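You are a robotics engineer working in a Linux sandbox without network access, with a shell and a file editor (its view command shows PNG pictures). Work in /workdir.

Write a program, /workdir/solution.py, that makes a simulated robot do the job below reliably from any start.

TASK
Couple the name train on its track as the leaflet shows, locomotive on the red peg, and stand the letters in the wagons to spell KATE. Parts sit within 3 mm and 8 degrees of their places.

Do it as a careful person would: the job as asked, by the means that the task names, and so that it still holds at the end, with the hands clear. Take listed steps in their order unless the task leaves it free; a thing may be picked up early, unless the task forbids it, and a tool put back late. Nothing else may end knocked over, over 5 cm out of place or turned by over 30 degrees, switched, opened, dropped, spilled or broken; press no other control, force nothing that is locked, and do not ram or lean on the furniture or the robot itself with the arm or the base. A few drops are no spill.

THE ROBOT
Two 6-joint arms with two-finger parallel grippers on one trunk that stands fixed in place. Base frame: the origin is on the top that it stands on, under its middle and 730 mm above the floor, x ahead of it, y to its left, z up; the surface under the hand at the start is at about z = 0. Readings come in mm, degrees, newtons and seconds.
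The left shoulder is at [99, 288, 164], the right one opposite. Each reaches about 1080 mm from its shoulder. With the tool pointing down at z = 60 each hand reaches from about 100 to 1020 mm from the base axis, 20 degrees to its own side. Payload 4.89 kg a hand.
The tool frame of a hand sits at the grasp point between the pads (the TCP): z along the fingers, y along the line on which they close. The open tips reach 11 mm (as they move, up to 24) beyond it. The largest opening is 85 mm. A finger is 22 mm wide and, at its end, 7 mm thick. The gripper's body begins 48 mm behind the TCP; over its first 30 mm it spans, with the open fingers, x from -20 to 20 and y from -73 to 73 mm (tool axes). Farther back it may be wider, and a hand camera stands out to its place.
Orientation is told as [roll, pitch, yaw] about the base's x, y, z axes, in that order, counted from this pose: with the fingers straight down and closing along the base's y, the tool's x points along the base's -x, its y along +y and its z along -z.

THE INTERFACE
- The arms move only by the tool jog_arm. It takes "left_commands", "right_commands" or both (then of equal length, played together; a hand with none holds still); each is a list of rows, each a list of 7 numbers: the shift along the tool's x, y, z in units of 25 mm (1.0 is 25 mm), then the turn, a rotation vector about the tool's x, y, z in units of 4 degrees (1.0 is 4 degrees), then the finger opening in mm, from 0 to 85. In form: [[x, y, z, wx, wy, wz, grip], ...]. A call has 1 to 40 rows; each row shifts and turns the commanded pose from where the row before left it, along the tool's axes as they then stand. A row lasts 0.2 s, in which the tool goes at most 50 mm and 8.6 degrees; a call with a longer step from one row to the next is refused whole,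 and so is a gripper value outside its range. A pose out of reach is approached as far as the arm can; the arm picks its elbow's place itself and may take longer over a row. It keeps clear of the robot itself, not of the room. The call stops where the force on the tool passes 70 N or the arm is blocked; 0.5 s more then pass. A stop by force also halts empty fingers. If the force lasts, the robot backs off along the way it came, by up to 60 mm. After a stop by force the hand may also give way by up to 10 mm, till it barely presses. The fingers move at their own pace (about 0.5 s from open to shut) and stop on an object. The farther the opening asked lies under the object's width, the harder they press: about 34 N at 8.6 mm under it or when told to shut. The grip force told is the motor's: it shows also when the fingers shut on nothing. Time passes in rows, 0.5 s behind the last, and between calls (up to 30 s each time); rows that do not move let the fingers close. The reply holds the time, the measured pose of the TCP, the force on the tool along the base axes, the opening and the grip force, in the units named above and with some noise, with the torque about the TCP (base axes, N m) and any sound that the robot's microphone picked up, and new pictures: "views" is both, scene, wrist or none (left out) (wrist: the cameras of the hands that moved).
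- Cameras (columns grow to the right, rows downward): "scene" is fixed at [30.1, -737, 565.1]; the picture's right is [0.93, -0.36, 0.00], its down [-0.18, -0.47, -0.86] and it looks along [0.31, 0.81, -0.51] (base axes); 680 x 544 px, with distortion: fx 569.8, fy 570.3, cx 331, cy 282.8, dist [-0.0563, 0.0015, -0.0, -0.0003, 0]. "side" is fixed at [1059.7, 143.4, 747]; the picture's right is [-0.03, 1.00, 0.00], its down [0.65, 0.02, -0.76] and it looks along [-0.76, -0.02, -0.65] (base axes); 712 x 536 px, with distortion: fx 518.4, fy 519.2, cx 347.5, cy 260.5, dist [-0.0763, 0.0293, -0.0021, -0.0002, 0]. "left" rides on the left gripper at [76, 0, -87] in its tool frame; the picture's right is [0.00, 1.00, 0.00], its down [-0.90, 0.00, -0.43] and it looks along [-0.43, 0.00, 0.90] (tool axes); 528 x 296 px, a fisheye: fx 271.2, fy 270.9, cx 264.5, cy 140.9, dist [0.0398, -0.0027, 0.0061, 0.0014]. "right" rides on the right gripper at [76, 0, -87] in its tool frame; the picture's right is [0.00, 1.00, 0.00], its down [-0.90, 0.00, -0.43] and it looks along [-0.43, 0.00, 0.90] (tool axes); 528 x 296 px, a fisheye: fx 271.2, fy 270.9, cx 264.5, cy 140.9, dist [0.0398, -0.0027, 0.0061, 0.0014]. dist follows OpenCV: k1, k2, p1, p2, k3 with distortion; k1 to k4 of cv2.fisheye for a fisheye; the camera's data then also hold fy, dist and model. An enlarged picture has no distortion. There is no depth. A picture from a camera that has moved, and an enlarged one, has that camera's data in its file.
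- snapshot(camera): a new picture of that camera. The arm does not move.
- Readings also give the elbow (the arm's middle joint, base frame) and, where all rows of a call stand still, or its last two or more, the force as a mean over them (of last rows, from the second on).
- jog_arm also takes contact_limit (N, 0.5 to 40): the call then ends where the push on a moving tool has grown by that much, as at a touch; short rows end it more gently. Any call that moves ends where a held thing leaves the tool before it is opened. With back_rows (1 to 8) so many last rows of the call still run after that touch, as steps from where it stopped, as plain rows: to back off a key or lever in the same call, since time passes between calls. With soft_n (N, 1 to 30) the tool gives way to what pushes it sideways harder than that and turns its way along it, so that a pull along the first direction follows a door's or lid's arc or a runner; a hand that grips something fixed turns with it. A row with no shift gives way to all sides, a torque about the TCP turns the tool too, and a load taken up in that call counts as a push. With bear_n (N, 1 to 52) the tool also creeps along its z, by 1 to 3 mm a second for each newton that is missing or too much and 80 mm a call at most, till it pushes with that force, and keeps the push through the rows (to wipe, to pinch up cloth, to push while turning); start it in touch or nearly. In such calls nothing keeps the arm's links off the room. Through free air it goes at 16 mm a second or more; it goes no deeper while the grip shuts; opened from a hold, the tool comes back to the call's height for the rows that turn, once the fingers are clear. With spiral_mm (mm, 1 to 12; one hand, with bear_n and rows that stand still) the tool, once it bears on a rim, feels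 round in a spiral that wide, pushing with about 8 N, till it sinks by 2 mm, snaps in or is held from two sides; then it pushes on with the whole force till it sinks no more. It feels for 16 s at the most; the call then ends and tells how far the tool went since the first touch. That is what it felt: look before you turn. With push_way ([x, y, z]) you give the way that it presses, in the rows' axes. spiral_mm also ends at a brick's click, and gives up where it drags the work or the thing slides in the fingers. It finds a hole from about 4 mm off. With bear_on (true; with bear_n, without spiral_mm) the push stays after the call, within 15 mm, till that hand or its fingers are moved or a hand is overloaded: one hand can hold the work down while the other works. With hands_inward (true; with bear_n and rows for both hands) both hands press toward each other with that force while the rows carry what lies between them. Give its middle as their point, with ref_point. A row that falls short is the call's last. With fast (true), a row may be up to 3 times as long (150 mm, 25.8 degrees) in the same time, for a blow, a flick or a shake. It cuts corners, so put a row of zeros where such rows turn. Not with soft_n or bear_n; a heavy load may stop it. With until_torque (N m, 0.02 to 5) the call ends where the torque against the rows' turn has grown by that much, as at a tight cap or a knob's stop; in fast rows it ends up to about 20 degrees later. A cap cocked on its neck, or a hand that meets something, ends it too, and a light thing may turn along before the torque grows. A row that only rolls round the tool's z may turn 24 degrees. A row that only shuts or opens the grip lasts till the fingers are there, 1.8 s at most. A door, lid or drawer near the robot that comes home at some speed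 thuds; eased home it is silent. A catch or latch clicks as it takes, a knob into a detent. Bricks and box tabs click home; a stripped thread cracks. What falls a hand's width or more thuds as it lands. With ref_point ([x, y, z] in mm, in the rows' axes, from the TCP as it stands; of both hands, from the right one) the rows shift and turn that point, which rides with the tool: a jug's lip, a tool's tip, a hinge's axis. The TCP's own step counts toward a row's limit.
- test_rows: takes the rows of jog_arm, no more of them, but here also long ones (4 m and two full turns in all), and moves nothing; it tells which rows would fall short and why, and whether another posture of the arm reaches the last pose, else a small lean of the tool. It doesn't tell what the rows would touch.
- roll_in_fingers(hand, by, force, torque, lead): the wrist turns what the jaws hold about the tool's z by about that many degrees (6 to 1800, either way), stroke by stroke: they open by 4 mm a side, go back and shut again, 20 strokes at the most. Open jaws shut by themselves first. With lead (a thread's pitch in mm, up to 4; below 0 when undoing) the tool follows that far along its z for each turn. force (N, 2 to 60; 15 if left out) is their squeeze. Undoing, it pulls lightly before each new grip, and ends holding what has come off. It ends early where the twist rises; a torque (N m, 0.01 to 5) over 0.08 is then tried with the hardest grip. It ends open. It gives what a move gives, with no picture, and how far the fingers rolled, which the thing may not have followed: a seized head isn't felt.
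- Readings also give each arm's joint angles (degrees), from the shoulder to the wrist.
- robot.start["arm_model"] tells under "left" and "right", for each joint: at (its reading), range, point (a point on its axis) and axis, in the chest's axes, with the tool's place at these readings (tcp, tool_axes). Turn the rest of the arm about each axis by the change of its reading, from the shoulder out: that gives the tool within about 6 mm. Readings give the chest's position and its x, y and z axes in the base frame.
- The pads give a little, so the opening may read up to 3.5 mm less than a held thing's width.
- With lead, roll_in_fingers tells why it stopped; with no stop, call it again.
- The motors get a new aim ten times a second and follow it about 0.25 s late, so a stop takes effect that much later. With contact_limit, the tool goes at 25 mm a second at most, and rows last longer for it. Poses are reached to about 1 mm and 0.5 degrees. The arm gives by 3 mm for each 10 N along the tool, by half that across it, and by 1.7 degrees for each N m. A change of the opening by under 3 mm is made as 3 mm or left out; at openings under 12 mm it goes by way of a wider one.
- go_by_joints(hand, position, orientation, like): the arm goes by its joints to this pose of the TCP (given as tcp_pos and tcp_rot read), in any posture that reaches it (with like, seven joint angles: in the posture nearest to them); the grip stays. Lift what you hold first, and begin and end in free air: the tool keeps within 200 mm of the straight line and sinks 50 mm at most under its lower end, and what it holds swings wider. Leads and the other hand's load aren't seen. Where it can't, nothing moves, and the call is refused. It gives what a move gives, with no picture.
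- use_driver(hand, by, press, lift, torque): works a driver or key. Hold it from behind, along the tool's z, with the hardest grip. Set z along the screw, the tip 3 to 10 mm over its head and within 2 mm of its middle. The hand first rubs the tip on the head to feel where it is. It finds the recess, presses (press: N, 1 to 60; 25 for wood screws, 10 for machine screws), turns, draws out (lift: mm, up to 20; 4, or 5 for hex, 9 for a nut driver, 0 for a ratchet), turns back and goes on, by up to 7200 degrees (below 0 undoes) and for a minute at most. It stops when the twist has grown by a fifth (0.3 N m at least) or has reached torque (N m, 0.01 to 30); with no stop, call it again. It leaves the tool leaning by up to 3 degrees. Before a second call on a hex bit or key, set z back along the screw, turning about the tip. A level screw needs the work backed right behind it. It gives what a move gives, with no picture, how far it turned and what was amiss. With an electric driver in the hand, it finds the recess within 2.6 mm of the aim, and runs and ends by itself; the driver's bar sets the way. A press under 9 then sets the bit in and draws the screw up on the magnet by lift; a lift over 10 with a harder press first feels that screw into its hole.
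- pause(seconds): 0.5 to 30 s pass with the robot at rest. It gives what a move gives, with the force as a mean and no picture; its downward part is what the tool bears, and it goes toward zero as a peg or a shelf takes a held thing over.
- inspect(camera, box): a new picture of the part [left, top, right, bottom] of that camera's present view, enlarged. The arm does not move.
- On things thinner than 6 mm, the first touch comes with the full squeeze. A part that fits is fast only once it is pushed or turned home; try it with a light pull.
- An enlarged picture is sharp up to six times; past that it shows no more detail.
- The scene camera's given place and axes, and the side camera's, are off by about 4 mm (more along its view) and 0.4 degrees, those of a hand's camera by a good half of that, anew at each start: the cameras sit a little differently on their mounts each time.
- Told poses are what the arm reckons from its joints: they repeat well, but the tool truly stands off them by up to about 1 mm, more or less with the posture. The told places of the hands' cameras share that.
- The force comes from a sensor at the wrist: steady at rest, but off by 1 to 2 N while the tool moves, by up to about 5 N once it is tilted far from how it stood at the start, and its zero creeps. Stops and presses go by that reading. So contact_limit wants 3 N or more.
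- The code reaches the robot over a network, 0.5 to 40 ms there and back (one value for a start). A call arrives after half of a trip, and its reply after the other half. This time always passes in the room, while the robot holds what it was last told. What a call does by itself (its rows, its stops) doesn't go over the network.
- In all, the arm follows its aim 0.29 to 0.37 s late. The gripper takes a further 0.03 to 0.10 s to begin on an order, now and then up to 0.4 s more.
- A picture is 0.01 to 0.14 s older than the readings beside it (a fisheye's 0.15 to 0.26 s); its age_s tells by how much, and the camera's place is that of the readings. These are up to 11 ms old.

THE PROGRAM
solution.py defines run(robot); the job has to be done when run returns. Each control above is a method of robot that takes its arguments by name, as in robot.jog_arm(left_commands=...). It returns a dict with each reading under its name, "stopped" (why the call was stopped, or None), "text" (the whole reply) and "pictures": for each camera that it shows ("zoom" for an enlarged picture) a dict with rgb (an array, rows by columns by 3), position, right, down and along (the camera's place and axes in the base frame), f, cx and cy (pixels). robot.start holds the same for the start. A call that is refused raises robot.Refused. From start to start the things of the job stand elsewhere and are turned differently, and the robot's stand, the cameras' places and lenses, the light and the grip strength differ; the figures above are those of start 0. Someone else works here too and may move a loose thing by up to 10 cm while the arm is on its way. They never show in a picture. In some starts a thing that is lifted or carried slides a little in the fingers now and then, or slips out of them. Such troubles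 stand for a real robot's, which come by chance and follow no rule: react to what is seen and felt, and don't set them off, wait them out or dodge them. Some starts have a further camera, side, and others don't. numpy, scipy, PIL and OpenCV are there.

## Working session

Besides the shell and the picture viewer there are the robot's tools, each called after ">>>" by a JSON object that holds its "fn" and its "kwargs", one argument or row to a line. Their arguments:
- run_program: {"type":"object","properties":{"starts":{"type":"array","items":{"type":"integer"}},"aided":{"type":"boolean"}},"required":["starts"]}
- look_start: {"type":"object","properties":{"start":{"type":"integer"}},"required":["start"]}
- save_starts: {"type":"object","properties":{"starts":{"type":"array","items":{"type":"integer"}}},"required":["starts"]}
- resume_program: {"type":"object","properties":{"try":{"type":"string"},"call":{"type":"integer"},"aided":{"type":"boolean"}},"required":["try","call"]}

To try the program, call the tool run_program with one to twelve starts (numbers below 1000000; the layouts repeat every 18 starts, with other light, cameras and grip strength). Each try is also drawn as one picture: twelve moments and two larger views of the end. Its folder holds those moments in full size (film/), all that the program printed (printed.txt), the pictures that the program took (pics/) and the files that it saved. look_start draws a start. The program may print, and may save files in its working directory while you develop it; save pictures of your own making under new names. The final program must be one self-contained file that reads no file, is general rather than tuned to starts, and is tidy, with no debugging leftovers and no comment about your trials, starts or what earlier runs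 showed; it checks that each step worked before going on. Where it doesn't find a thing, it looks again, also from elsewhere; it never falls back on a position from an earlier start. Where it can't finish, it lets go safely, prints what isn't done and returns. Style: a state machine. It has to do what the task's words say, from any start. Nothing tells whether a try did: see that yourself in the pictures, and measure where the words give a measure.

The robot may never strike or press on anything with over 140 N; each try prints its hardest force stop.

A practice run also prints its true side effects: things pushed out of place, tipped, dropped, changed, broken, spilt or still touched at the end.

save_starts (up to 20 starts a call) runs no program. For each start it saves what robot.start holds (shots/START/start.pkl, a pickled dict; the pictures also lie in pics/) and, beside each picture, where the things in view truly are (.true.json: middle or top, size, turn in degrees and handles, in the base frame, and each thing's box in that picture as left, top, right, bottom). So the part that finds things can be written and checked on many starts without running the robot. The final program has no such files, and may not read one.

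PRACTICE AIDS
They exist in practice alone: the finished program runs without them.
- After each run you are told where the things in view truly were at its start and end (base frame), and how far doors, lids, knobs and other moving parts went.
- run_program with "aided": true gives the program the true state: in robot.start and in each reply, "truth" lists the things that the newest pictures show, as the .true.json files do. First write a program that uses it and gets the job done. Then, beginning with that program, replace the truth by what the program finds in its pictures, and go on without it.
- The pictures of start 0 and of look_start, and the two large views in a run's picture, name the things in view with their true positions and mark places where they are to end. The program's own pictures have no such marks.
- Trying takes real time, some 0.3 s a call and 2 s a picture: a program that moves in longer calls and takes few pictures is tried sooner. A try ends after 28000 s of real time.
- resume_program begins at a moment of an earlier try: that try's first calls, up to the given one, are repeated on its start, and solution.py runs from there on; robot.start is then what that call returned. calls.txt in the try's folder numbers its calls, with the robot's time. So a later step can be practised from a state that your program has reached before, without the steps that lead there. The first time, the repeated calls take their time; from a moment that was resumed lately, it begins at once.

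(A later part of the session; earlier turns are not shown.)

>>> {"fn": "run_program", "kwargs": {
  "starts": [0,3,1,15]
}}

```text
start 0: the program ran to its end; ended at 544 s after 308 calls; force stops 0; side effects: train e is still touched; picture: runs/008_start0/film.png
truly, at the start (base frame, mm): train track middle [348.0, 42.0, 17.0], turned -86.0 degrees; toy locomotive middle [562.0, 325.0, 33.0], turned -141.0 degrees; toy wagon middle [231.0, 320.0, 21.0], turned -168.0 degrees; toy wagon middle [321.0, 424.0, 27.0], turned -177.0 degrees; toy wagon middle [350.0, 509.0, 20.0], turned -120.0 degrees; toy wagon middle [251.0, 23.0, 15.0], turned 83.0 degrees; purple letter middle [450.0, -265.0, 30.0], turned -90.0 degrees; red letter middle [375.0, -265.0, 30.0], turned -90.0 degrees; green letter middle [375.0, -365.0, 30.0], turned -90.0 degrees; yellow letter middle [300.0, -365.0, 30.0], turned -90.0 degrees; name train leaflet middle [611.0, 9.0, 133.0], turned -90.0 degrees; pink letter middle [450.0, -365.0, 30.0], turned -90.0 degrees; wagon board middle [380.0, 378.0, 6.0], turned -85.0 degrees; letter board middle [370.0, -315.0, 6.0], turned -90.0 degrees; teal letter middle [300.0, -265.0, 30.0], turned -90.0 degrees
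truly, at the end (base frame, mm): train track middle [348.0, 42.0, 17.0], turned -86.0 degrees; toy locomotive middle [340.0, 167.0, 40.0], turned -87.0 degrees; toy wagon middle [349.0, 33.0, 26.0], turned -87.0 degrees; toy wagon middle [353.0, -28.0, 26.0], turned -86.0 degrees; toy wagon middle [357.0, -90.0, 26.0], turned -86.0 degrees; toy wagon middle [345.0, 95.0, 26.0], turned -86.0 degrees; purple letter middle [123.0, -151.0, 628.0], turned -130.0 degrees; red letter middle [345.0, 94.0, 58.0], turned -86.0 degrees; green letter middle [354.0, -29.0, 58.0], turned -86.0 degrees; yellow letter middle [349.0, 32.0, 58.0], turned -87.0 degrees; wagon board middle [380.0, 378.0, 6.0], turned -85.0 degrees; name train leaflet middle [611.0, 9.0, 133.0], turned -90.0 degrees; teal letter middle [300.0, -265.0, 30.0], turned -90.0 degrees
[520] recover step 8: the train is not where it was
dev abort
end t=544 calls=308 views=84 real=1967 cpu=76 tries=[1, 1, 1, 1, 1, 1, 1, 1, 1, 1] placed=0 rss=150

start 3: the program ran to its end; ended at 551 s after 302 calls; force stops 0; side effects: train a is still touched; picture: runs/008_start3/film.png
truly, at the start (base frame, mm): train track middle [346.0, -15.0, 17.0], turned 82.0 degrees; toy locomotive middle [333.0, 526.0, 17.0], turned 169.0 degrees; toy wagon middle [258.0, 358.0, 27.0], turned -99.0 degrees; toy wagon middle [152.0, 87.0, 15.0], turned -26.0 degrees; toy wagon middle [171.0, 280.0, 20.0], turned -1.0 degrees; toy wagon middle [152.0, 171.0, 15.0], turned 90.0 degrees; purple letter middle [378.0, -308.0, 30.0], turned -84.0 degrees; red letter middle [304.0, -315.0, 30.0], turned -84.0 degrees; green letter middle [314.0, -415.0, 30.0], turned -84.0 degrees; yellow letter middle [239.0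, -422.0, 30.0], turned -84.0 degrees; name train leaflet middle [567.0, -82.0, 133.0], turned -91.0 degrees; pink letter middle [388.0, -408.0, 30.0], turned -84.0 degrees; wagon board middle [327.0, 316.0, 6.0], turned -93.0 degrees
truly, at the end (base frame, mm): train track middle [346.0, -15.0, 17.0], turned 82.0 degrees; toy locomotive middle [330.0, -139.0, 40.0], turned 83.0 degrees; toy wagon middle [363.0, 116.0, 26.0], turned 83.0 degrees; toy wagon middle [339.0, -68.0, 26.0], turned 82.0 degrees; toy wagon middle [355.0, 55.0, 26.0], turned 82.0 degrees; toy wagon middle [348.0, -6.0, 26.0], turned 83.0 degrees; purple letter middle [378.0, -308.0, 30.0], turned -84.0 degrees; red letter middle [339.0, -67.0, 58.0], turned 82.0 degrees; green letter middle [314.0, -415.0, 30.0], turned -84.0 degrees; yellow letter middle [124.0, 152.0, 627.0], turned 130.0 degrees; name train leaflet middle [567.0, -82.0, 133.0], turned -91.0 degrees; teal letter middle [229.0, -323.0, 30.0], turned -84.0 degrees; letter board middle [304.0, -366.0, 6.0], turned -84.0 degrees; pink letter middle [388.0, -408.0, 30.0], turned -84.0 degrees; wagon board middle [327.0, 316.0, 6.0], turned -93.0 degrees
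[448] recover step 6: the arm was stopped on its way
[526] recover step 6: the part met something above its place
dev abort
end t=550 calls=302 views=85 real=2032 cpu=74 tries=[1, 1, 1, 1, 1, 1, 1, 2] placed=0 rss=146

start 1: the program ran to its end; ended at 536 s after 322 calls; force stops 0; side effects: none; picture: runs/008_start1/film.png
truly, at the start (base frame, mm): train track middle [395.0, -65.0, 17.0], turned -92.0 degrees; toy locomotive middle [436.0, 221.0, 41.0], turned -149.0 degrees; toy wagon middle [273.0, 258.0, 27.0], turned 41.0 degrees; toy wagon middle [466.0, 365.0, 27.0], turned 97.0 degrees; toy wagon middle [248.0, 63.0, 15.0], turned -49.0 degrees; toy wagon middle [251.0, 364.0, 27.0], turned 148.0 degrees; purple letter middle [450.0, -365.0, 30.0], turned -90.0 degrees; red letter middle [375.0, -365.0, 30.0], turned -90.0 degrees; green letter middle [375.0, -465.0, 30.0], turned -90.0 degrees; yellow letter middle [300.0, -465.0, 30.0], turned -90.0 degrees; pink letter middle [450.0, -465.0, 30.0], turned -90.0 degrees; name train leaflet middle [623.0, -98.0, 133.0], turned -90.0 degrees; letter board middle [370.0, -415.0, 6.0], turned -90.0 degrees; teal letter middle [300.0, -365.0, 30.0], turned -90.0 degrees; green lead plug middle [369.0, -602.0, 7.0], turned -90.0 degrees; wagon board middle [372.0, 271.0, 6.0], turned -95.0 degrees
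truly, at the end (base frame, mm): train track middle [395.0, -65.0, 17.0], turned -92.0 degrees; toy locomotive middle [399.0, 60.0, 40.0], turned -92.0 degrees; toy wagon middle [395.0, -74.0, 26.0], turned -92.0 degrees; toy wagon middle [394.0, -135.0, 26.0], turned -92.0 degrees; toy wagon middle [396.0, -12.0, 26.0], turned -91.0 degrees; toy wagon middle [391.0, -197.0, 26.0], turned -92.0 degrees; purple letter middle [391.0, -197.0, 58.0], turned -92.0 degrees; red letter middle [397.0, -12.0, 58.0], turned -91.0 degrees; green letter middle [394.0, -136.0, 58.0], turned -93.0 degrees; yellow letter middle [395.0, -75.0, 58.0], turned -92.0 degrees; name train leaflet middle [623.0, -98.0, 133.0], turned -90.0 degrees; wagon board middle [372.0, 271.0, 6.0], turned -95.0 degrees; teal letter middle [298.0, -365.0, 30.0], turned -90.0 degrees
dev abort
end t=536 calls=322 views=92 real=1919 cpu=78 tries=[1, 1, 1, 1, 1, 1, 1, 1, 1, 1] placed=2 rss=177

start 15: the program ran to its end; ended at 487 s after 290 calls; force stops 0; side effects: train a is still touched; picture: runs/008_start15/film.png
truly, at the start (base frame, mm): train track middle [303.0, 10.0, 17.0], turned -89.0 degrees; toy locomotive middle [492.0, 300.0, 29.0], turned 94.0 degrees; toy wagon middle [176.0, 305.0, 20.0], turned 85.0 degrees; toy wagon middle [167.0, 89.0, 15.0], turned -19.0 degrees; toy wagon middle [423.0, 338.0, 27.0], turned -71.0 degrees; toy wagon middle [294.0, 402.0, 27.0], turned 83.0 degrees; purple letter middle [400.0, -265.0, 30.0], turned -90.0 degrees; red letter middle [325.0, -265.0, 30.0], turned -90.0 degrees; green letter middle [325.0, -365.0, 30.0], turned -90.0 degrees; yellow letter middle [250.0, -365.0, 30.0], turned -90.0 degrees;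 name train leaflet middle [560.0, 10.0, 133.0], turned -90.0 degrees; pink letter middle [400.0, -365.0, 30.0], turned -90.0 degrees; wagon board middle [320.0, 335.0, 6.0], turned -90.0 degrees; letter board middle [320.0, -315.0, 6.0], turned -90.0 degrees
truly, at the end (base frame, mm): train track middle [303.0, 11.0, 17.0], turned -89.0 degrees; toy locomotive middle [300.0, 136.0, 40.0], turned -89.0 degrees; toy wagon middle [306.0, -123.0, 26.0], turned -89.0 degrees; toy wagon middle [302.0, 64.0, 26.0], turned -89.0 degrees; toy wagon middle [303.0, 1.0, 26.0], turned -89.0 degrees; toy wagon middle [304.0, -61.0, 26.0], turned -89.0 degrees; purple letter middle [400.0, -265.0, 30.0], turned -90.0 degrees; red letter middle [302.0, 63.0, 58.0], turned -89.0 degrees; green letter middle [325.0, -365.0, 30.0], turned -90.0 degrees; yellow letter middle [123.0, 149.0, 631.0], turned 130.0 degrees; wagon board middle [320.0, 335.0, 6.0], turned -90.0 degrees
[288] search step 4: 
[462] recover step 6: the train is not where it was
dev abort
end t=486 calls=290 views=87 real=1802 cpu=75 tries=[1, 1, 1, 1, 1, 2, 1, 1] placed=0 rss=175
```

```bash
cd /workdir && grep -v "seen " runs/008_start1/trace.txt | awk '/CHOOSE step None/{f=1} f' | cut -c1-130 | awk '/EXAMINE/{e=1} /MAKE_PLAN/{e=0} !(e && /find/)' | sed -n '1,75p'
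```

```text
[117] CHOOSE step None call 65 
[117] EXAMINE step 0 call 65 locomotive [432.  220.9  37.5] yaw -148.4 tilt 0.4
[120]   travel left [445. 156. 205.] tilt 19 True
[120]   view 20
[120] MAKE_PLAN step 0 call 68 locomotive [435.8 221.5  39.9] yaw -148.6 tilt 0.4
[120] PICK step 0 call 69 left w23.2 o45.2 cost 0.0 z [ 0.  0. -1.] x [-1.  0.  0.] stop None
[134]   travel left [441. 225. 112.] tilt 0 True
[134]   view 21
[134]     find locomotive s0.65 sh1.00 d [-0.36  0.06  0.32 -0.26  0.26 -0.02]
[134]     fit locomotive s0.64 sh1.00 d [-0.14  0.12  0.13 -0.16  0.1  -0.01]
[136]   feel left to [440.9 224.6  92.5] off [0.  0.3 0.3] F [-0.3, 0.8, 0.4]
[140]   feel left to [441.  224.5  57.5] off [0.1 0.1 1. ] F [-0.1, 0.9, 0.1]
[141]   grip 0 -> 22.9 F [-1.0, 0.8, 0.4]
[143]   feel left to [441.  224.6  72.5] off [-0.4  0.  -0.2] F [-0.4, -0.1, -1.4]
[143] PUT_IN_PLACE step 0 call 77 
[148]   travel left [399.  60.  97.] tilt 0 True
[148]   view 22
[148]     fit locomotive s0.58 sh0.51 d [-0.18 -0.13 -0.15 -0.09 -0.02  0.17]
[148]     find locomotive s0.58 sh0.50 d [-0.04 -0.04 -0.65 -0.08  0.15  0.34]
[148]     fit track s0.89 sh0.21 d [-0.01 -0.36  0.13 -0.   -0.   -0.01]
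[150]   feel left to [399.1  60.2  69.9] off [ 0.2 -0.1 -0.4] F [-0.4, 0.8, 0.1]
[150]   view 23
[150]     fit locomotive s0.58 sh0.51 d [-0.19 -0.13 -0.16 -0.09 -0.03  0.16]
[150]     find locomotive s0.59 sh0.52 d [ 0.19 -0.08 -0.69 -0.06  0.23 -0.1 ]
[150]     fit track s0.85 sh0.17 d [ 0.16 -0.23  0.17 -0.    0.01 -0.01]
[152]   feel left to [398.9  65.9  70.3] off [-0.1  0.3 -0.3] F [0.4, 0.4, -0.5]
[152]   view 24
[152]     fit locomotive s0.60 sh0.51 d [-0.18 -0.14 -0.14 -0.1  -0.03  0.17]
[152]     find locomotive s0.61 sh0.51 d [ 0.12  0.02 -0.47 -0.02  0.19  0.08]
[152]     fit track s0.87 sh0.14 d [ 0.19 -0.25  0.13  0.    0.01 -0.03]
[156]   feel left to [398.9  65.9  56.3] off [0.3 0.  1.2] F [-0.6, 0.5, 4.0]
[156]   view 25
[156]     fit locomotive s0.56 sh0.50 d [-0.24 -0.19 -0.24 -0.15  0.05  0.14]
[156]     find locomotive s0.60 sh0.51 d [ 0.24 -0.02 -0.76  0.12  0.28 -0.  ]
[156]     fit track s0.89 sh0.14 d [ 0.2  -0.31  0.13 -0.   -0.   -0.02]
[156]   home? True locomotive [-0.28  0.24  0.59  0.12  0.25  0.11]
[156] LET_GO step 0 call 86 
[158]   grip 33 -> 33.2 F [0.0, 0.2, -0.1]
[161]   feel left to [398.9  65.7 107.5] off [-0.   0.4 -2.2] F [-0.5, 0.5, -0.5]
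[161]   view 26
[161]     fit track s0.86 sh0.33 d [ 0.07 -0.22  0.19 -0.   -0.   -0.02]
[161]     fit locomotive s0.57 sh0.99 d [0.11 0.16 0.19 0.04 0.19 0.05]
[161]   home? True locomotive [0.11 0.16 0.19 0.04 0.19 0.05]
[161] ACCEPT step 0 call 89 
[161] CHOOSE step 0 call 89 
[161] EXAMINE step 1 call 89 wagon [245.1  64.4  13.1] yaw -48.4 tilt 1.2
[164]   travel left [255. 130. 181.] tilt 19 True
[166]   grip 85 -> 85.0 F [-0.5, 0.5, -0.1]
[166]   view 27
[166] MAKE_PLAN step 1 call 93 wagon [248.8  62.2  14.3] yaw -48.5 tilt 0.2
[166] PICK step 1 call 94 left w26 o48 cost 0.0 z [ 0.  0. -1.] x [-1.  0.  0.] stop None
[171]   travel left [249.  62.  99.] tilt 0 True
[171]   view 28
[171]     find wagon s0.69 sh1.00 d [-0.4   0.2   0.65  0.13  0.14 -0.26]
[171]     fit wagon s0.67 sh1.00 d [-0.29  0.19  0.35  0.1   0.16 -0.23]
[173]   feel left to [249.3  61.7  78.9] off [-0.5 -0.3 -0. ] F [-0.4, 0.6, 0.2]
[177]   feel left to [249.3  61.7  43.9] off [-0.4 -0.3  0.6] F [0.0, 0.2, 0.0]
[179]   grip 0 -> 26.0 F [-0.1, 0.3, 0.0]
[181]   feel left to [249.3  61.7  57.9] off [-0.6 -0.1  0.2] F [-0.1, 0.2, -0.9]
[181] PUT_IN_PLACE step 1 call 101 
[185]   travel left [397. -19.  95.] tilt 0 True
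[185]   view 29
[185]     fit wagon s0.70 sh0.75 d [-0.06 -0.11 -0.11  0.06 -0.3   0.07]
[185]     find wagon s0.70 sh0.74 d [ 0.17 -0.1  -0.41  0.14 -0.41  0.07]
[185]     fit track s0.89 sh0.16 d [ 0.   -0.31  0.11  0.   -0.01 -0.02]
[185]     fit locomotive s0.48 sh0.14 d [-0.    0.12  0.01  0.   -0.01  0.19]
[188]   feel left to [397.1 -19.   68.1] off [0.1 0.2 0.8] F [-0.3, 0.2, -0.3]
[188]   view 30
[188]     fit wagon s0.68 sh0.72 d [-0.06 -0.13 -0.07  0.03 -0.28  0.08]
[188]     find wagon s0.68 sh0.72 d [ 0.14  0.05 -0.14  0.22 -0.08  0.04]
[188]     fit track s0.79 sh0.18 d [ 0.01 -0.41  0.18 -0.   -0.01 -0.02]
[188]     fit locomotive s0.41 sh0.11 d [ 0.01  0.15  0.01 -0.03 -0.    0.18]
[190]   feel left to [397.  -13.3  67.2] off [ 0.4 -0.3  0.7] F [-0.4, 0.8, 0.7]
[190]   view 31
[190]     fit wagon s0.66 sh0.65 d [-0.14 -0.11 -0.09  0.12 -0.14  0.07]
```

```bash
cd /workdir && grep -v "seen " runs/008_start1/trace.txt | awk '/INSPECT/{f=1} f' | cut -c1-130 | head -70; grep mount runs/008_start*/trace.txt
```

```text
[506] INSPECT step 8 call 294 
[510]   travel right [401.  71. 148.] tilt 8 True
[511]   grip 85 -> 84.8 F [-0.2, -0.2, 0.9]
[511]   view 84
[511]     fit track s0.69 sh0.17 d [ 1.91 -1.6  -0.52 -0.01 -0.01 -0.17]
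[514]   travel right [434.  28. 195.] tilt 19 True
[514]   view 85
[514]     fit track s0.53 sh0.18 d [ 2.24 -1.06 -0.58  0.06 -0.02 -0.21]
[514]     fit locomotive s0.40 sh0.93 d [ 0.15 -0.35 -1.01  0.21  0.08 -0.38]
[514]   home? True locomotive [ 0.15 -0.35 -1.01  0.21  0.08 -0.38]
[516]   travel right [433. -45. 181.] tilt 19 True
[516]   view 86
[516]     fit track s0.23 sh0.20 d [ 0.   -0.84 -0.04  0.11 -0.01 -0.25]
[516]     fit locomotive s0.37 sh0.76 d [ 0.59  0.34  0.04  0.33 -0.12 -0.17]
[516]     fit wagon s0.50 sh0.76 d [-0.48 -0.87 -0.58  0.05 -0.16  0.31]
[516]   home? True wagon [-0.48 -0.87 -0.58  0.05 -0.16  0.31]
[519]   travel right [ 431. -108.  181.] tilt 19 True
[519]   view 87
[519]     fit track s0.63 sh0.22 d [ 0.   -0.69 -0.07  0.1  -0.01 -0.22]
[519]     fit wagon s0.32 sh0.74 d [ 3.07 -0.24  0.05  0.29  0.15  0.43]
[519]     fit wagon s0.45 sh0.68 d [ 1.86 -0.77 -1.5  -0.12 -0.51  0.08]
[519]   home? False wagon [ 1.86 -0.77 -1.5  -0.12 -0.51  0.08]
[524]   travel right [ 357. -105.  180.] tilt 19 True
[524]   view 88
[524]     fit track s0.57 sh0.22 d [-0.02 -2.15 -0.86 -0.    0.04 -0.19]
[524]     fit wagon s0.30 sh0.75 d [ 2.7   0.1   0.16  0.    0.1  -0.34]
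[524]     fit wagon s0.30 sh0.76 d [-0.3  -0.06  0.22 -2.81  0.29  0.89]
[527]   travel right [347. -91. 179.] tilt 19 True
[527]   view 89
[527]     fit track s0.51 sh0.22 d [-0.01 -1.61 -0.77  0.01  0.03 -0.16]
[527]     fit wagon s0.10 sh0.48 d [ 1.06  0.4   0.4  -0.04  0.02 -0.54]
[527]     fit wagon s0.16 sh0.79 d [ 0.56  0.27  0.24 -0.69 -0.28  0.35]
[529]   travel right [350. -26. 212.] tilt 19 True
[529]   view 90
[529]     fit track s0.48 sh0.30 d [-0.01 -1.82 -0.69  0.01  0.02 -0.18]
[529]     fit wagon s0.07 sh0.82 d [ 1.12  1.21  0.78  0.   -0.    0.72]
[529]     fit K s0.06 sh0.79 d [-0.63  0.09  0.66 -0.76  1.69 -0.72]
[533]   travel right [350.  10. 213.] tilt 19 True
[533]   view 91
[533]     fit track s0.42 sh0.34 d [-0.01 -0.9  -0.47  0.    0.02 -0.15]
[533]     fit wagon s0.01 sh0.70 d [ 1.35  2.5   1.09  0.09 -0.02 -0.01]
[533]     fit K s0.01 sh0.93 d [ 2.52  0.03  0.07  0.38  0.29 -0.61]
[536]   travel right [359.  31. 213.] tilt 19 True
[536]   view 92
[536]     fit track s0.26 sh0.42 d [-0.01 -0.58 -0.37  0.    0.03 -0.15]
[536]     fit wagon s0.02 sh0.67 d [ 1.98  2.51  1.17  0.03  0.   -0.17]
[536]     fit K s0.01 sh0.94 d [1.61 3.64 0.65 0.05 0.09 0.05]
[536] CHOOSE step 8 call 322 
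runs/008_start0/trace.txt:[95]   mount right 4 [ 0.08  1.46 -0.72 -0.05 -0.01 -0.11] track [346.9  42.4  17.3] yaw -86.5 tilt 0.0
runs/008_start0/trace.txt:[119]   mount left 3 [ 2.63 -1.33 -0.16 -0.01  0.06 -0.02] track [348.6  42.4  17.3] yaw -86.1 tilt 0.0
runs/008_start1/trace.txt:[93]   mount right 4 [ 1.06 -2.3  -0.35  0.21  0.11 -0.01] track [393.8 -63.9  16.1] yaw -91.6 tilt 0.1
runs/008_start1/trace.txt:[117]   mount left 4 [-0.89  2.93  0.99 -0.19 -0.03 -0.  ] track [396.  -64.7  17.2] yaw -91.5 tilt 0.0
runs/008_start15/trace.txt:[97]   mount right 4 [-3.56  1.7  -3.13  0.07 -0.    0.02] track [303.1  10.2  17.3] yaw -89.0 tilt 0.0
runs/008_start15/trace.txt:[121]   mount left 3 [-0.09 -0.33 -3.23 -0.1   0.04  0.03] track [304.1  10.4  17.1] yaw -88.7 tilt 0.0
runs/008_start3/trace.txt:[101]   mount right 4 [ 1.17  0.47  1.63  0.11 -0.11 -0.11] track [345.4 -15.2  17.7] yaw 82.1 tilt 0.0
runs/008_start3/trace.txt:[126]   mount left 4 [ 0.23  1.94  1.3   0.07 -0.07 -0.05] track [345.9 -15.3  17.3] yaw 82.2 tilt 0.1
```

```bash
cd /workdir && cat dev/mont.py && cat > dev/m.sh <<'EOF'
#!/bin/sh
# m.sh run cols size n n n -> dev/a.png
r=$1; c=$2; z=$3; shift 3
python3 - "$r" "$c" "$z" "$@" <<'PY'
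import sys, cv2, numpy as np
r,c,z=sys.argv[1],int(sys.argv[2]),int(sys.argv[3]); ims=[]
for n in sys.argv[4:]:
    rr=r
    if ':' in n: s,n=n.split(':'); rr=r.split('_')[0]+'_start'+s
    im=cv2.resize(cv2.imread(f'/workdir/runs/{rr}/v{int(n):03d}.jpg'),(z,z),interpolation=cv2.INTER_AREA); cv2.putText(im,n,(5,20),0,0.7,(0,255,0),2); ims.append(im)
while len(ims)%c: ims.append(ims[0]*0)
cv2.imwrite('/workdir/dev/a.png',np.vstack([np.hstack(ims[i:i+c]) for i in range(0,len(ims),c)]))
PY
EOF
chmod +x dev/m.sh && dev/m.sh 008_start1 3 520 84 86 87 88 90 92
```

```text
import cv2, numpy as np
def mont(ims, cols, size, path, labels=True):
    out=[]
    for i,im in enumerate(ims):
        im=cv2.resize(im,(size,int(size*im.shape[0]/im.shape[1])),interpolation=cv2.INTER_AREA)[:,:,::-1].copy()
        if labels: cv2.putText(im,str(i) if labels is True else str(labels[i]),(5,18),0,0.6,(0,255,255),2)
        out.append(im)
    h=max(o.shape[0] for o in out)
    out=[np.pad(o,((0,h-o.shape[0]),(0,0),(0,0))) for o in out]
    while len(out)%cols: out.append(np.zeros_like(out[0]))
    cv2.imwrite(path,np.vstack([np.hstack(out[i:i+cols]) for i in range(0,len(out),cols)]))
```

View /workdir/dev/a.png

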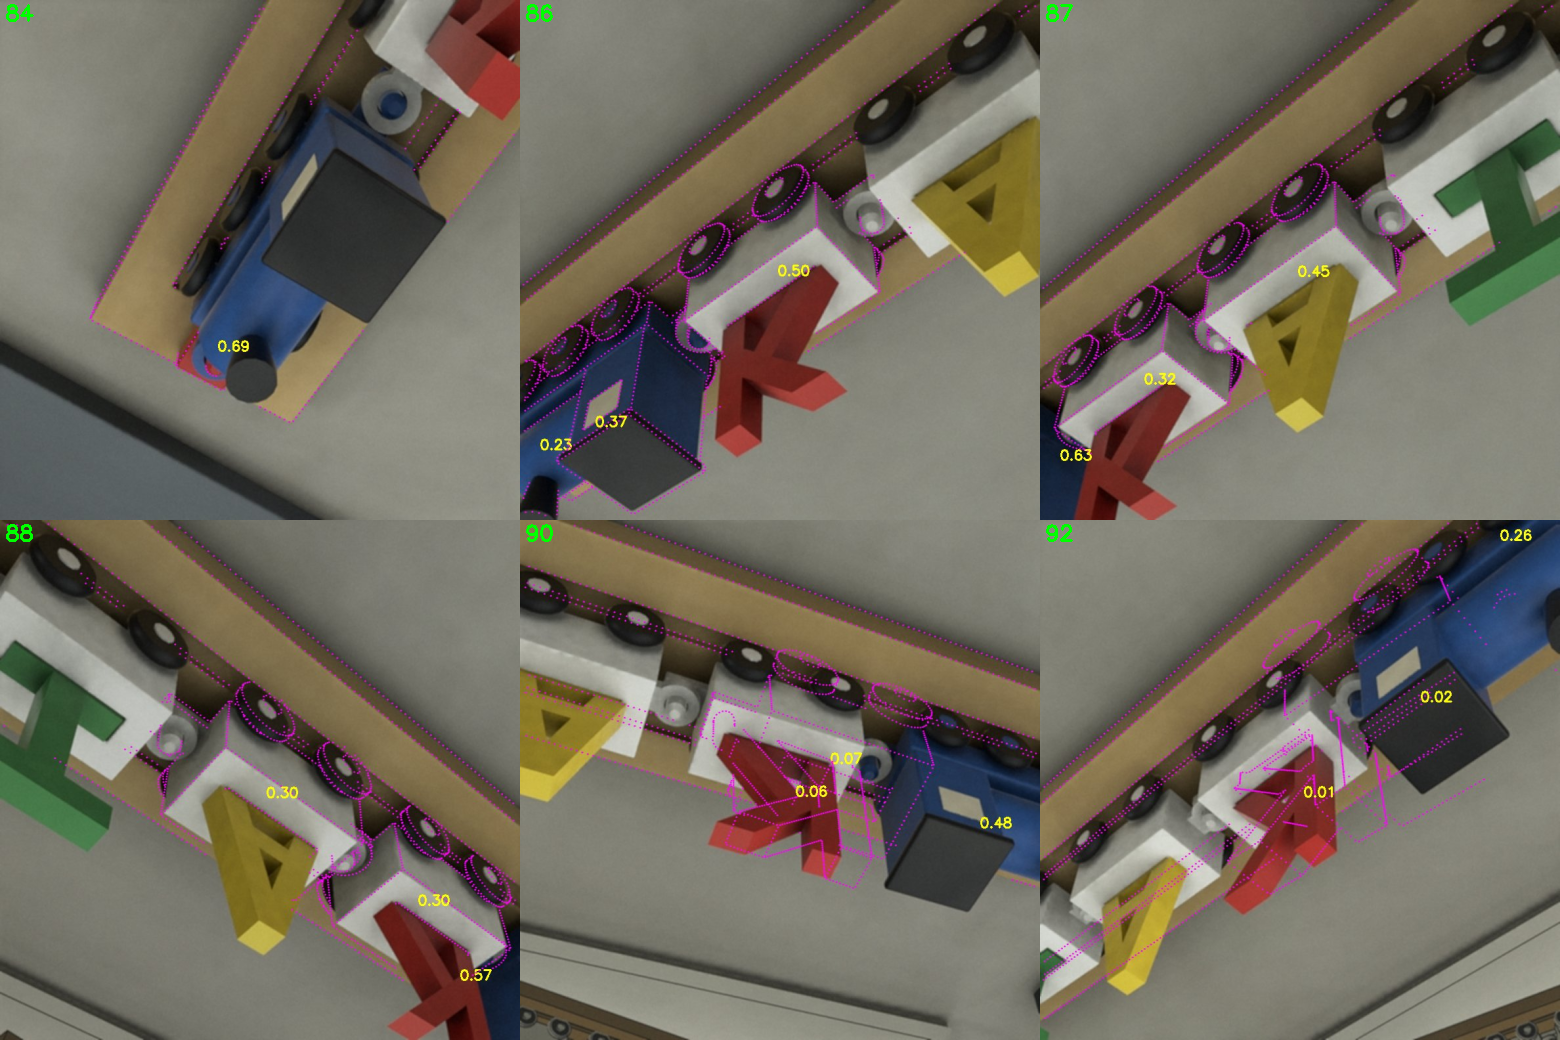

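```bash
cd /workdir && grep -v "seen " runs/008_start3/trace.txt | awk '/MAKE_PLAN step 6/{f=1} f' | cut -c1-220 | head -24; echo; grep -n "unreach\|STOPPED\|SOUND" runs/008_start*/trace.txt | cut -c1-260 | head -20;  echo; grep -h "home?" runs/008_start{0,3,15}/trace.txt | cut -c1-90 | head -60
```

```text
[430] MAKE_PLAN step 6 call 235 A [ 238.5 -421.    30.1] yaw -84.4 tilt 0.1
[440]   travel right [ 125. -150.  650.] tilt 0 True
[440] PICK step 6 call 238 left w8 o30 cost 0.0 z [ 0.  0. -1.] x [ 1. -0.  0.] stop None
[448] RECOVER step 6 call 240 the arm was stopped on its way
[450]   grip 40 -> 39.6 F [0.9, 0.1, 0.4]
[453]   feel left to [ 243.2 -421.4  155.4] off [ 0.1  0.2 -0.1] F [0.9, 0.2, 1.0]
[455] CHOOSE step 6 call 244 
[455] EXAMINE step 6 call 244 A [ 238.5 -421.    30.1] yaw -84.4 tilt 0.1
[462]   travel left [125. 150. 650.] tilt 0 True
[467]   travel right [ 367. -360.  145.] tilt 52 True
[467]   view 68
[467]     find T s0.71 sh1.00 d [ 0.33 -0.05  0.74 -0.07  0.11  0.14]
[467]     find A s0.72 sh1.00 d [ 0.75  0.8   0.92  0.25 -0.11 -0.03]
[467] MAKE_PLAN step 6 call 249 A [ 239.5 -421.5   31.4] yaw -84.4 tilt 0.2
[474]   travel right [ 125. -150.  650.] tilt 0 True
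[474] PICK step 6 call 252 left w8 o30 cost 1.2 z [ 0.26  0.   -0.97] x [ 0.97 -0.    0.26] stop None
[482]   travel left [ 237. -401.  105.] tilt 15 True
[482]   view 69
[482]     find A s0.81 sh1.00 d [ 1.02 -0.9  -0.66  0.   -0.03  0.11]
[482]     fit A s0.76 sh1.00 d [ 0.85 -0.88 -1.48  0.03 -0.01  0.1 ]
[484]   feel left to [ 237.  -406.9   84.6] off [-0.2  0.1  0.4] F [1.3, 0.3, 1.3]
[488]   feel left to [ 238.  -416.    50.8] off [-0.   0.1  0.1] F [0.3, -1.2, 2.8]
[489]   grip 0 -> 8.0 F [1.1, -0.6, 2.4]
[491]   feel left to [ 238.  -416.    64.8] off [0.3 0.3 0.4] F [0.8, -1.1, 1.1]

runs/008_start0/trace.txt:487:[453]   unreachable right [ 313. -387.  198.] right hand would fall short: row 16 (row 16: the arm would meet the robot's body; short by 13.0 mm and 6.0 degrees; no clear posture reaches the last pose from here; it does with the t
runs/008_start0/trace.txt:488:[453]   unreachable right [ 313. -387.  198.] right hand would fall short: row 17 (row 17: the arm would meet the robot's body; short by 14.0 mm and 7.0 degrees; no clear posture reaches the last pose from here; it does with the t
runs/008_start0/trace.txt:489:[453]   unreachable right [ 313. -387.  198.] right hand would fall short: row 19, 22 (row 19: the arm would meet the robot's body; short by 14.0 mm and 7.0 degrees; no clear posture reaches the last pose from here; it does with t
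runs/008_start0/trace.txt:490:[453]   unreachable right [ 313. -387.  198.] right hand would fall short: row 25 (row 25: the arm would meet the robot's body; short by 11.0 mm and 1.0 degrees; no clear posture reaches the last pose from here; it does with the t
runs/008_start0/trace.txt:491:[453]   unreachable right [ 313. -387.  198.] right hand would fall short: row 22, 24, 25, 26, 27, 28 (row 22: the arm would meet the robot's body; short by 8.0 mm and 4.0 degrees; no clear posture reaches the last pose from here;
runs/008_start0/trace.txt:492:[453]   unreachable right [ 313. -387.  198.] right hand would fall short: row 26 (row 26: the arm would meet the robot's body; short by 11.0 mm and 1.0 degrees; no clear posture reaches the last pose from here; it does with the t
runs/008_start0/trace.txt:493:[453]   unreachable right [ 313. -387.  198.] right hand would fall short: row 27, 28, 29, 30, 31, 32 (row 27: the arm would meet the robot's body; short by 6.0 mm and 0.0 degrees; no clear posture reaches the last pose from here;
runs/008_start1/trace.txt:492:[431]   unreachable right [ 314. -445.  200.] right hand would fall short: row 17, 18 (row 17: the arm would meet the robot's body; short by 12.0 mm and 6.0 degrees; no clear posture reaches the last pose from here; it does with t
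runs/008_start1/trace.txt:493:[431]   unreachable right [ 314. -445.  200.] right hand would fall short: row 18, 19 (row 18: the arm would meet the robot's body; short by 11.0 mm and 6.0 degrees; no clear posture reaches the last pose from here; it does with t
runs/008_start1/trace.txt:494:[431]   unreachable right [ 314. -445.  200.] right hand would fall short: row 20, 21, 23, 24 (row 20: the arm would meet the robot's body; short by 11.0 mm and 6.0 degrees; no clear posture reaches the last pose from here; it doe
runs/008_start1/trace.txt:495:[431]   unreachable right [ 314. -445.  200.] right hand would fall short: row 26 (row 26: the arm would meet the robot's body; short by 18.0 mm and 4.0 degrees; no clear posture reaches the last pose from here; it does with the t
runs/008_start1/trace.txt:496:[431]   unreachable right [ 314. -445.  200.] right hand would fall short: row 22, 23, 25, 26, 27, 28 (row 22: the arm would meet the robot's body; short by 8.0 mm and 4.0 degrees; no clear posture reaches the last pose from here;
runs/008_start1/trace.txt:497:[431]   unreachable right [ 314. -445.  200.] right hand would fall short: row 27 (row 27: the arm would meet the robot's body; short by 18.0 mm and 4.0 degrees; no clear posture reaches the last pose from here; it does with the t
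runs/008_start1/trace.txt:498:[431]   unreachable right [ 314. -445.  200.] right hand would fall short: row 29, 30, 31, 32, 33, 34 (row 29: the arm would meet the robot's body; short by 21.0 mm and 0.0 degrees; no clear posture reaches the last pose from here
runs/008_start3/trace.txt:129:[165]   STOPPED stopped in row 9 (left hand): the force on the tool changed by as much as was asked; the commanded pose now lies on the row's line, as far along as th
runs/008_start3/trace.txt:140:[169]   STOPPED stopped in row 9 (left hand): the force on the tool changed by as much as was asked; the commanded pose now lies on the row's line, as far along as th
runs/008_start3/trace.txt:172:[182]   unreachable left [ 90.  59. 185.] left hand would fall short: row 8, 9 (row 8: the arm would meet the robot's body; short by 31.0 mm and 5.0 degrees; no clear posture reaches the last pose from here; it does with the tool 
runs/008_start3/trace.txt:173:[182]   unreachable left [ 90.  59. 185.] left hand would fall short: row 10, 11 (row 10: the arm would meet the robot's body; short by 25.0 mm and 4.0 degrees; no clear posture reaches the last pose from here; it does with the to
runs/008_start3/trace.txt:174:[182]   unreachable left [ 90.  59. 185.] left hand would fall short: row 15, 16 (row 15: the arm would meet the robot's body; short by 6.0 mm and 0.0 degrees; no clear posture reaches the last pose from here; it does with the too
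runs/008_start3/trace.txt:175:[182]   unreachable left [ 90.  59. 185.] left hand would fall short: row 15 (row 15: the arm would meet the robot's body; short by 9.0 mm and 1.0 degrees; no clear posture reaches the last pose from here; it does with the tool tu

[159]   home? True locomotive [ 0.12  0.41  0.4  -0.15  0.01  0.13]
[164]   home? True locomotive [ 0.08  0.46  0.13 -0.01  0.36  0.16]
[204]   home? True wagon [ 0.09 -0.45  0.94 -0.14  0.26  0.21]
[209]   home? True wagon [-0.05 -0.03  0.23  0.19  0.07  0.21]
[260]   home? True wagon [-0.39 -0.21  0.52  0.09  0.22 -0.06]
[264]   home? True wagon [-0.25 -0.18  0.13  0.04 -0.1   0.01]
[313]   home? True wagon [ 0.07  0.52  0.69 -0.02  0.05  0.15]
[318]   home? True wagon [0.08 0.49 0.23 0.06 0.01 0.28]
[358]   home? True wagon [ 0.25  0.13  0.93 -0.11 -0.25  0.03]
[363]   home? True wagon [-0.27  0.14  0.4  -0.12 -0.11 -0.  ]
[404]   home? True K [-0.08  0.09  1.02  0.22 -0.11  0.19]
[409]   home? True K [-0.12 -0.14  0.57 -0.46  0.06 -0.09]
[448]   home? True A [0.43 0.01 0.94 0.56 0.14 0.22]
[453]   home? True A [ 0.36  0.17  0.28 -0.04 -0.22 -0.15]
[488]   home? True T [-0.11  0.35  0.62 -0.08  0.19 -0.4 ]
[493]   home? True T [ 0.75  0.36 -0.01  0.23 -0.85  0.18]
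[165]   home? False locomotive [-0.27 -0.02  8.23 -0.12  0.55 -0.22]
[169]   home? False locomotive [-0.04  0.14  7.17 -0.32  0.51 -0.25]
[177]   home? True locomotive [0.55 0.18 0.41 0.25 0.15 0.43]
[182]   home? True locomotive [ 0.48 -0.08  0.44  0.14  0.11  0.65]
[221]   home? True wagon [-0.13  0.07  0.38  0.08 -0.02  0.14]
[226]   home? True wagon [-0.41  0.09  0.32 -0.22  0.1   0.04]
[260]   home? True wagon [-0.18 -0.01  0.8   0.01 -0.09  0.01]
[265]   home? True wagon [ 0.12 -0.04  0.41 -0.22  0.12 -0.05]
[318]   home? True wagon [ 0.45 -0.08  1.    0.21 -0.12 -0.13]
[323]   home? True wagon [-0.02 -0.16  0.39 -0.08  0.48 -0.28]
[376]   home? True wagon [ 0.17  0.16  0.46  0.   -0.09  0.12]
[381]   home? True wagon [ 0.01  0.25  0.47 -0.12 -0.3   0.07]
[420]   home? True K [-0.3   0.12  1.06  0.02  0.2  -0.09]
[425]   home? True K [-0.26 -0.15  0.65 -0.21 -0.05  0.05]
[512]   home? False A [-0.33  0.07  0.74 -0.15 -0.23  0.05]
[523]   home? False A [-2.25 -0.44  0.62 -0.01  0.12  0.22]
[160]   home? True locomotive [-0.51 -0.52  0.32 -0.31 -0.16  0.1 ]
[164]   home? True locomotive [-0.51 -0.4   0.2  -0.04  0.16  0.02]
[197]   home? True wagon [ 0.39 -0.27  0.13 -0.03 -0.3  -0.05]
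[202]   home? True wagon [-0.11 -0.3   0.31  0.28  0.15 -0.17]
[238]   home? True wagon [ 0.33 -0.03  0.53 -0.18  0.03  0.5 ]
[243]   home? True wagon [ 0.34  0.03  0.27  0.11 -0.01  0.4 ]
[284]   home? True wagon [-0.03 -0.24  0.45 -0.29  0.13  0.03]
[288]   home? True wagon [-0.01 -0.1   0.15  0.08 -0.17  0.14]
[359]   home? True wagon [ 0.37  0.11  0.13 -0.21 -0.06 -0.15]
[363]   home? True wagon [ 0.17  0.21  0.03  0.13 -0.39 -0.27]
[401]   home? True K [-0.02  0.14  0.84  0.06 -0.07  0.6 ]
[406]   home? True K [-0.17  0.2   0.47 -0.12  0.14 -0.16]
[448]   home? False A [-1.81  0.12 -1.09  0.05  0.56 -0.04]
[457]   home? False A [-2.55  0.16 -0.43 -0.24  2.43 -0.4 ]
```

```bash
cd /workdir && grep "seen wagon\|SEARCH\|EXAMINE" runs/008_start15/trace.txt | cut -c1-120 | head -40; tail -3 runs/008_start3/calls.txt | cut -c1-300
```

```text
[19]     seen wagon [166.1  92.   12.8] yaw -19.2 tilt 0.4 s0.66 sh1.00
[28]     seen wagon [176.5 304.5  17.2] yaw 85.7 tilt 19.7 s0.65 sh1.00
[28]     seen wagon [168.4  88.7  13.3] yaw -18.7 tilt 1.9 s0.66 sh1.00
[33]     seen wagon [424.  338.4  22.1] yaw -71.0 tilt 0.5 s0.67 sh1.00
[39]     seen wagon [424.2 338.4  25.1] yaw -71.2 tilt 0.7 s0.68 sh1.00
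[39]     seen wagon [294.8 402.6  23.5] yaw 83.3 tilt 0.9 s0.68 sh1.00
[44]     seen wagon [295.2 403.4  22.8] yaw 83.1 tilt 1.2 s0.65 sh1.00
[121] EXAMINE step 0 call 67 locomotive [493.6 300.8  25.9] yaw 94.1 tilt 0.1
[126]     seen wagon [423.  337.7  26.7] yaw -71.2 tilt 0.1 s0.70 sh0.99
[126]     seen wagon [422.9 337.7  26.7] yaw -71.2 tilt 0.1 s0.70 sh0.98
[164] EXAMINE step 1 call 92 wagon [168.7  88.4  12.2] yaw -18.7 tilt 1.9
[169]     seen wagon [167.3  89.2  14.7] yaw -18.7 tilt 0.4 s0.68 sh1.00
[202] EXAMINE step 2 call 116 wagon [422.9 337.7  26.7] yaw -71.2 tilt 0.1
[208]     seen wagon [423.7 337.9  26.3] yaw -71.4 tilt 0.2 s0.74 sh1.00
[243] EXAMINE step 3 call 144 wagon [295.2 403.4  22.8] yaw 83.1 tilt 1.2
[249]     seen wagon [294.2 402.4  25.9] yaw 82.9 tilt 0.4 s0.73 sh1.00
[288] SEARCH step 4 call 170 
[312]     seen wagon [176.3 305.3  19.5] yaw 85.0 tilt 20.2 s0.58 sh1.00
[312] EXAMINE step 4 call 189 wagon [176.3 305.3  19.5] yaw 85.0 tilt 20.2
[318]     seen wagon [176.1 305.1  19.1] yaw 84.9 tilt 21.1 s0.76 sh1.00
[363] EXAMINE step 5 call 218 K [ 325.9 -263.9   31.5] yaw -89.8 tilt 0.6
[406] EXAMINE step 6 call 240 A [ 249.5 -364.9   30.1] yaw -90.2 tilt 1.3
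300 546.8 s test_rows
301 550.5 s jog_arm
302 550.5 s inspect
```

```bash
cd /workdir && sed -n 36,50p runs/008_start15/trace.txt | cut -c1-120; grep -v "seen " runs/008_start3/trace.txt | sed -n '/EXAMINE step 0/,/ACCEPT step 0/p' | grep -v "find \|fit " | cut -c1-200; dev/m.sh 008_start3 3 520 21 22 23 25 26 27
```

```text
[44]     find wagon s0.65 sh1.00 d [ 0.69 -0.73 -0.12 -2.02 -0.   -0.13]
[44]     seen wagon [295.2 403.4  22.8] yaw 83.1 tilt 1.2 s0.65 sh1.00
[51]   travel left [125. 150. 650.] tilt 0 True
[55]   travel right [ 384. -210.  363.] tilt 2 True
[55]   view 8
[55]     seen K [ 324.5 -260.9   31. ] yaw -89.9 tilt 0.9 s0.59 sh1.00
[55]     seen E [ 399.3 -261.    30.6] yaw -90.1 tilt 0.6 s0.58 sh1.00
[55]     seen N [ 399.6 -360.8   29.5] yaw -90.1 tilt 1.4 s0.67 sh0.93
[60]   travel right [ 154. -210.  363.] tilt 2 True
[60]   view 9
[60]     find N s0.51 sh1.00 d [-0.36 -1.48 -0.06 -0.49  0.92  0.8 ]
[60]     find K s0.53 sh1.00 d [ 0.45 -0.3  -1.6   1.23 -0.05 -0.9 ]
[60]     find E s0.62 sh1.00 d [ 1.26  2.78 -1.2   4.33 -0.81 -1.77]
[60]     seen K [ 325.5 -261.7   26.6] yaw -90.9 tilt 0.5 s0.54 sh1.00
[60]     seen A [ 249.  -360.1   30.7] yaw -87.4 tilt 2.0 s0.63 sh1.00
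[126] EXAMINE step 0 call 65 locomotive [333.3 523.8  17. ] yaw 169.3 tilt 96.6
[133]   travel left [399. 525. 186.] tilt 20 True
[133]   view 20
[133] MAKE_PLAN step 0 call 68 locomotive [332.3 526.1  16.3] yaw 169.4 tilt 96.4
[133] PICK step 0 call 69 left w64.2 o85.0 cost 5.0 z [ 0.   -0.74 -0.67] x [-0.    0.67 -0.74] stop None
[140]   travel left [342. 580.  63.] tilt 48 True
[140]   view 21
[142]   feel left to [338.8 565.3  50.1] off [ 0.2  0.5 -0.2] F [0.8, -2.5, 1.5]
[146]   feel left to [334.1 539.4  27. ] off [ 0.2  0.4 -0.1] F [0.2, -1.8, 0.3]
[148]   grip 0 -> 64.4 F [0.5, -2.4, 1.0]
[150]   feel left to [334.1 539.4  41. ] off [ 0.2  0.7 -0.6] F [0.1, -2.8, 0.6]
[150] PUT_IN_PLACE step 0 call 76 
[158]   travel left [ 318. -131.   91.] tilt 48 True
[158]   view 22
[160]   feel left to [ 318.3 -130.7   65.5] off [0.2 0.5 0.2] F [-0.1, -2.5, 1.0]
[160]   view 23
[162]   feel left to [ 317.6 -137.4   65.3] off [0.3 0.3 0.3] F [-0.6, -2.1, 1.1]
[162]   view 24
[165]   STOPPED stopped in row 9 (left hand): the force on the tool changed by as much as was asked; the commanded pose now lies on the row's line, as far along as th
[165]   feel left to [ 317.6 -137.4   51.6] off [0.3 0.8 9.1] F [-0.1, -2.1, 2.1]
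[165]   view 25
[165]   home? False locomotive [-0.27 -0.02  8.23 -0.12  0.55 -0.22]
[167]   view 26
[169]   STOPPED stopped in row 9 (left hand): the force on the tool changed by as much as was asked; the commanded pose now lies on the row's line, as far along as th
[169]   feel left to [ 318.3 -137.    51.8] off [-0.3  0.3  8.5] F [0.3, -2.3, 1.3]
[169]   view 27
[169]   home? False locomotive [-0.04  0.14  7.17 -0.32  0.51 -0.25]
[171]   view 28
[173]   feel left to [ 317.8 -135.6   65.1] off [ 0.5 -0.3  0.5] F [0.3, -2.6, 1.6]
[173]   view 29
[177]   feel left to [ 318.3 -135.9   51.8] off [-0.3  0.   1.4] F [-0.3, -1.0, 6.5]
[177]   view 30
[177]   home? True locomotive [0.55 0.18 0.41 0.25 0.15 0.43]
[177] LET_GO step 0 call 95 
[179]   grip 74 -> 74.8 F [0.1, -2.2, 2.4]
[182]   feel left to [ 281.2 -130.7   86.7] off [ 0.2 -0.1 -2. ] F [0.0, -2.2, 2.0]
[182]   view 31
[182]   home? True locomotive [ 0.48 -0.08  0.44  0.14  0.11  0.65]
[182] ACCEPT step 0 call 98 
```

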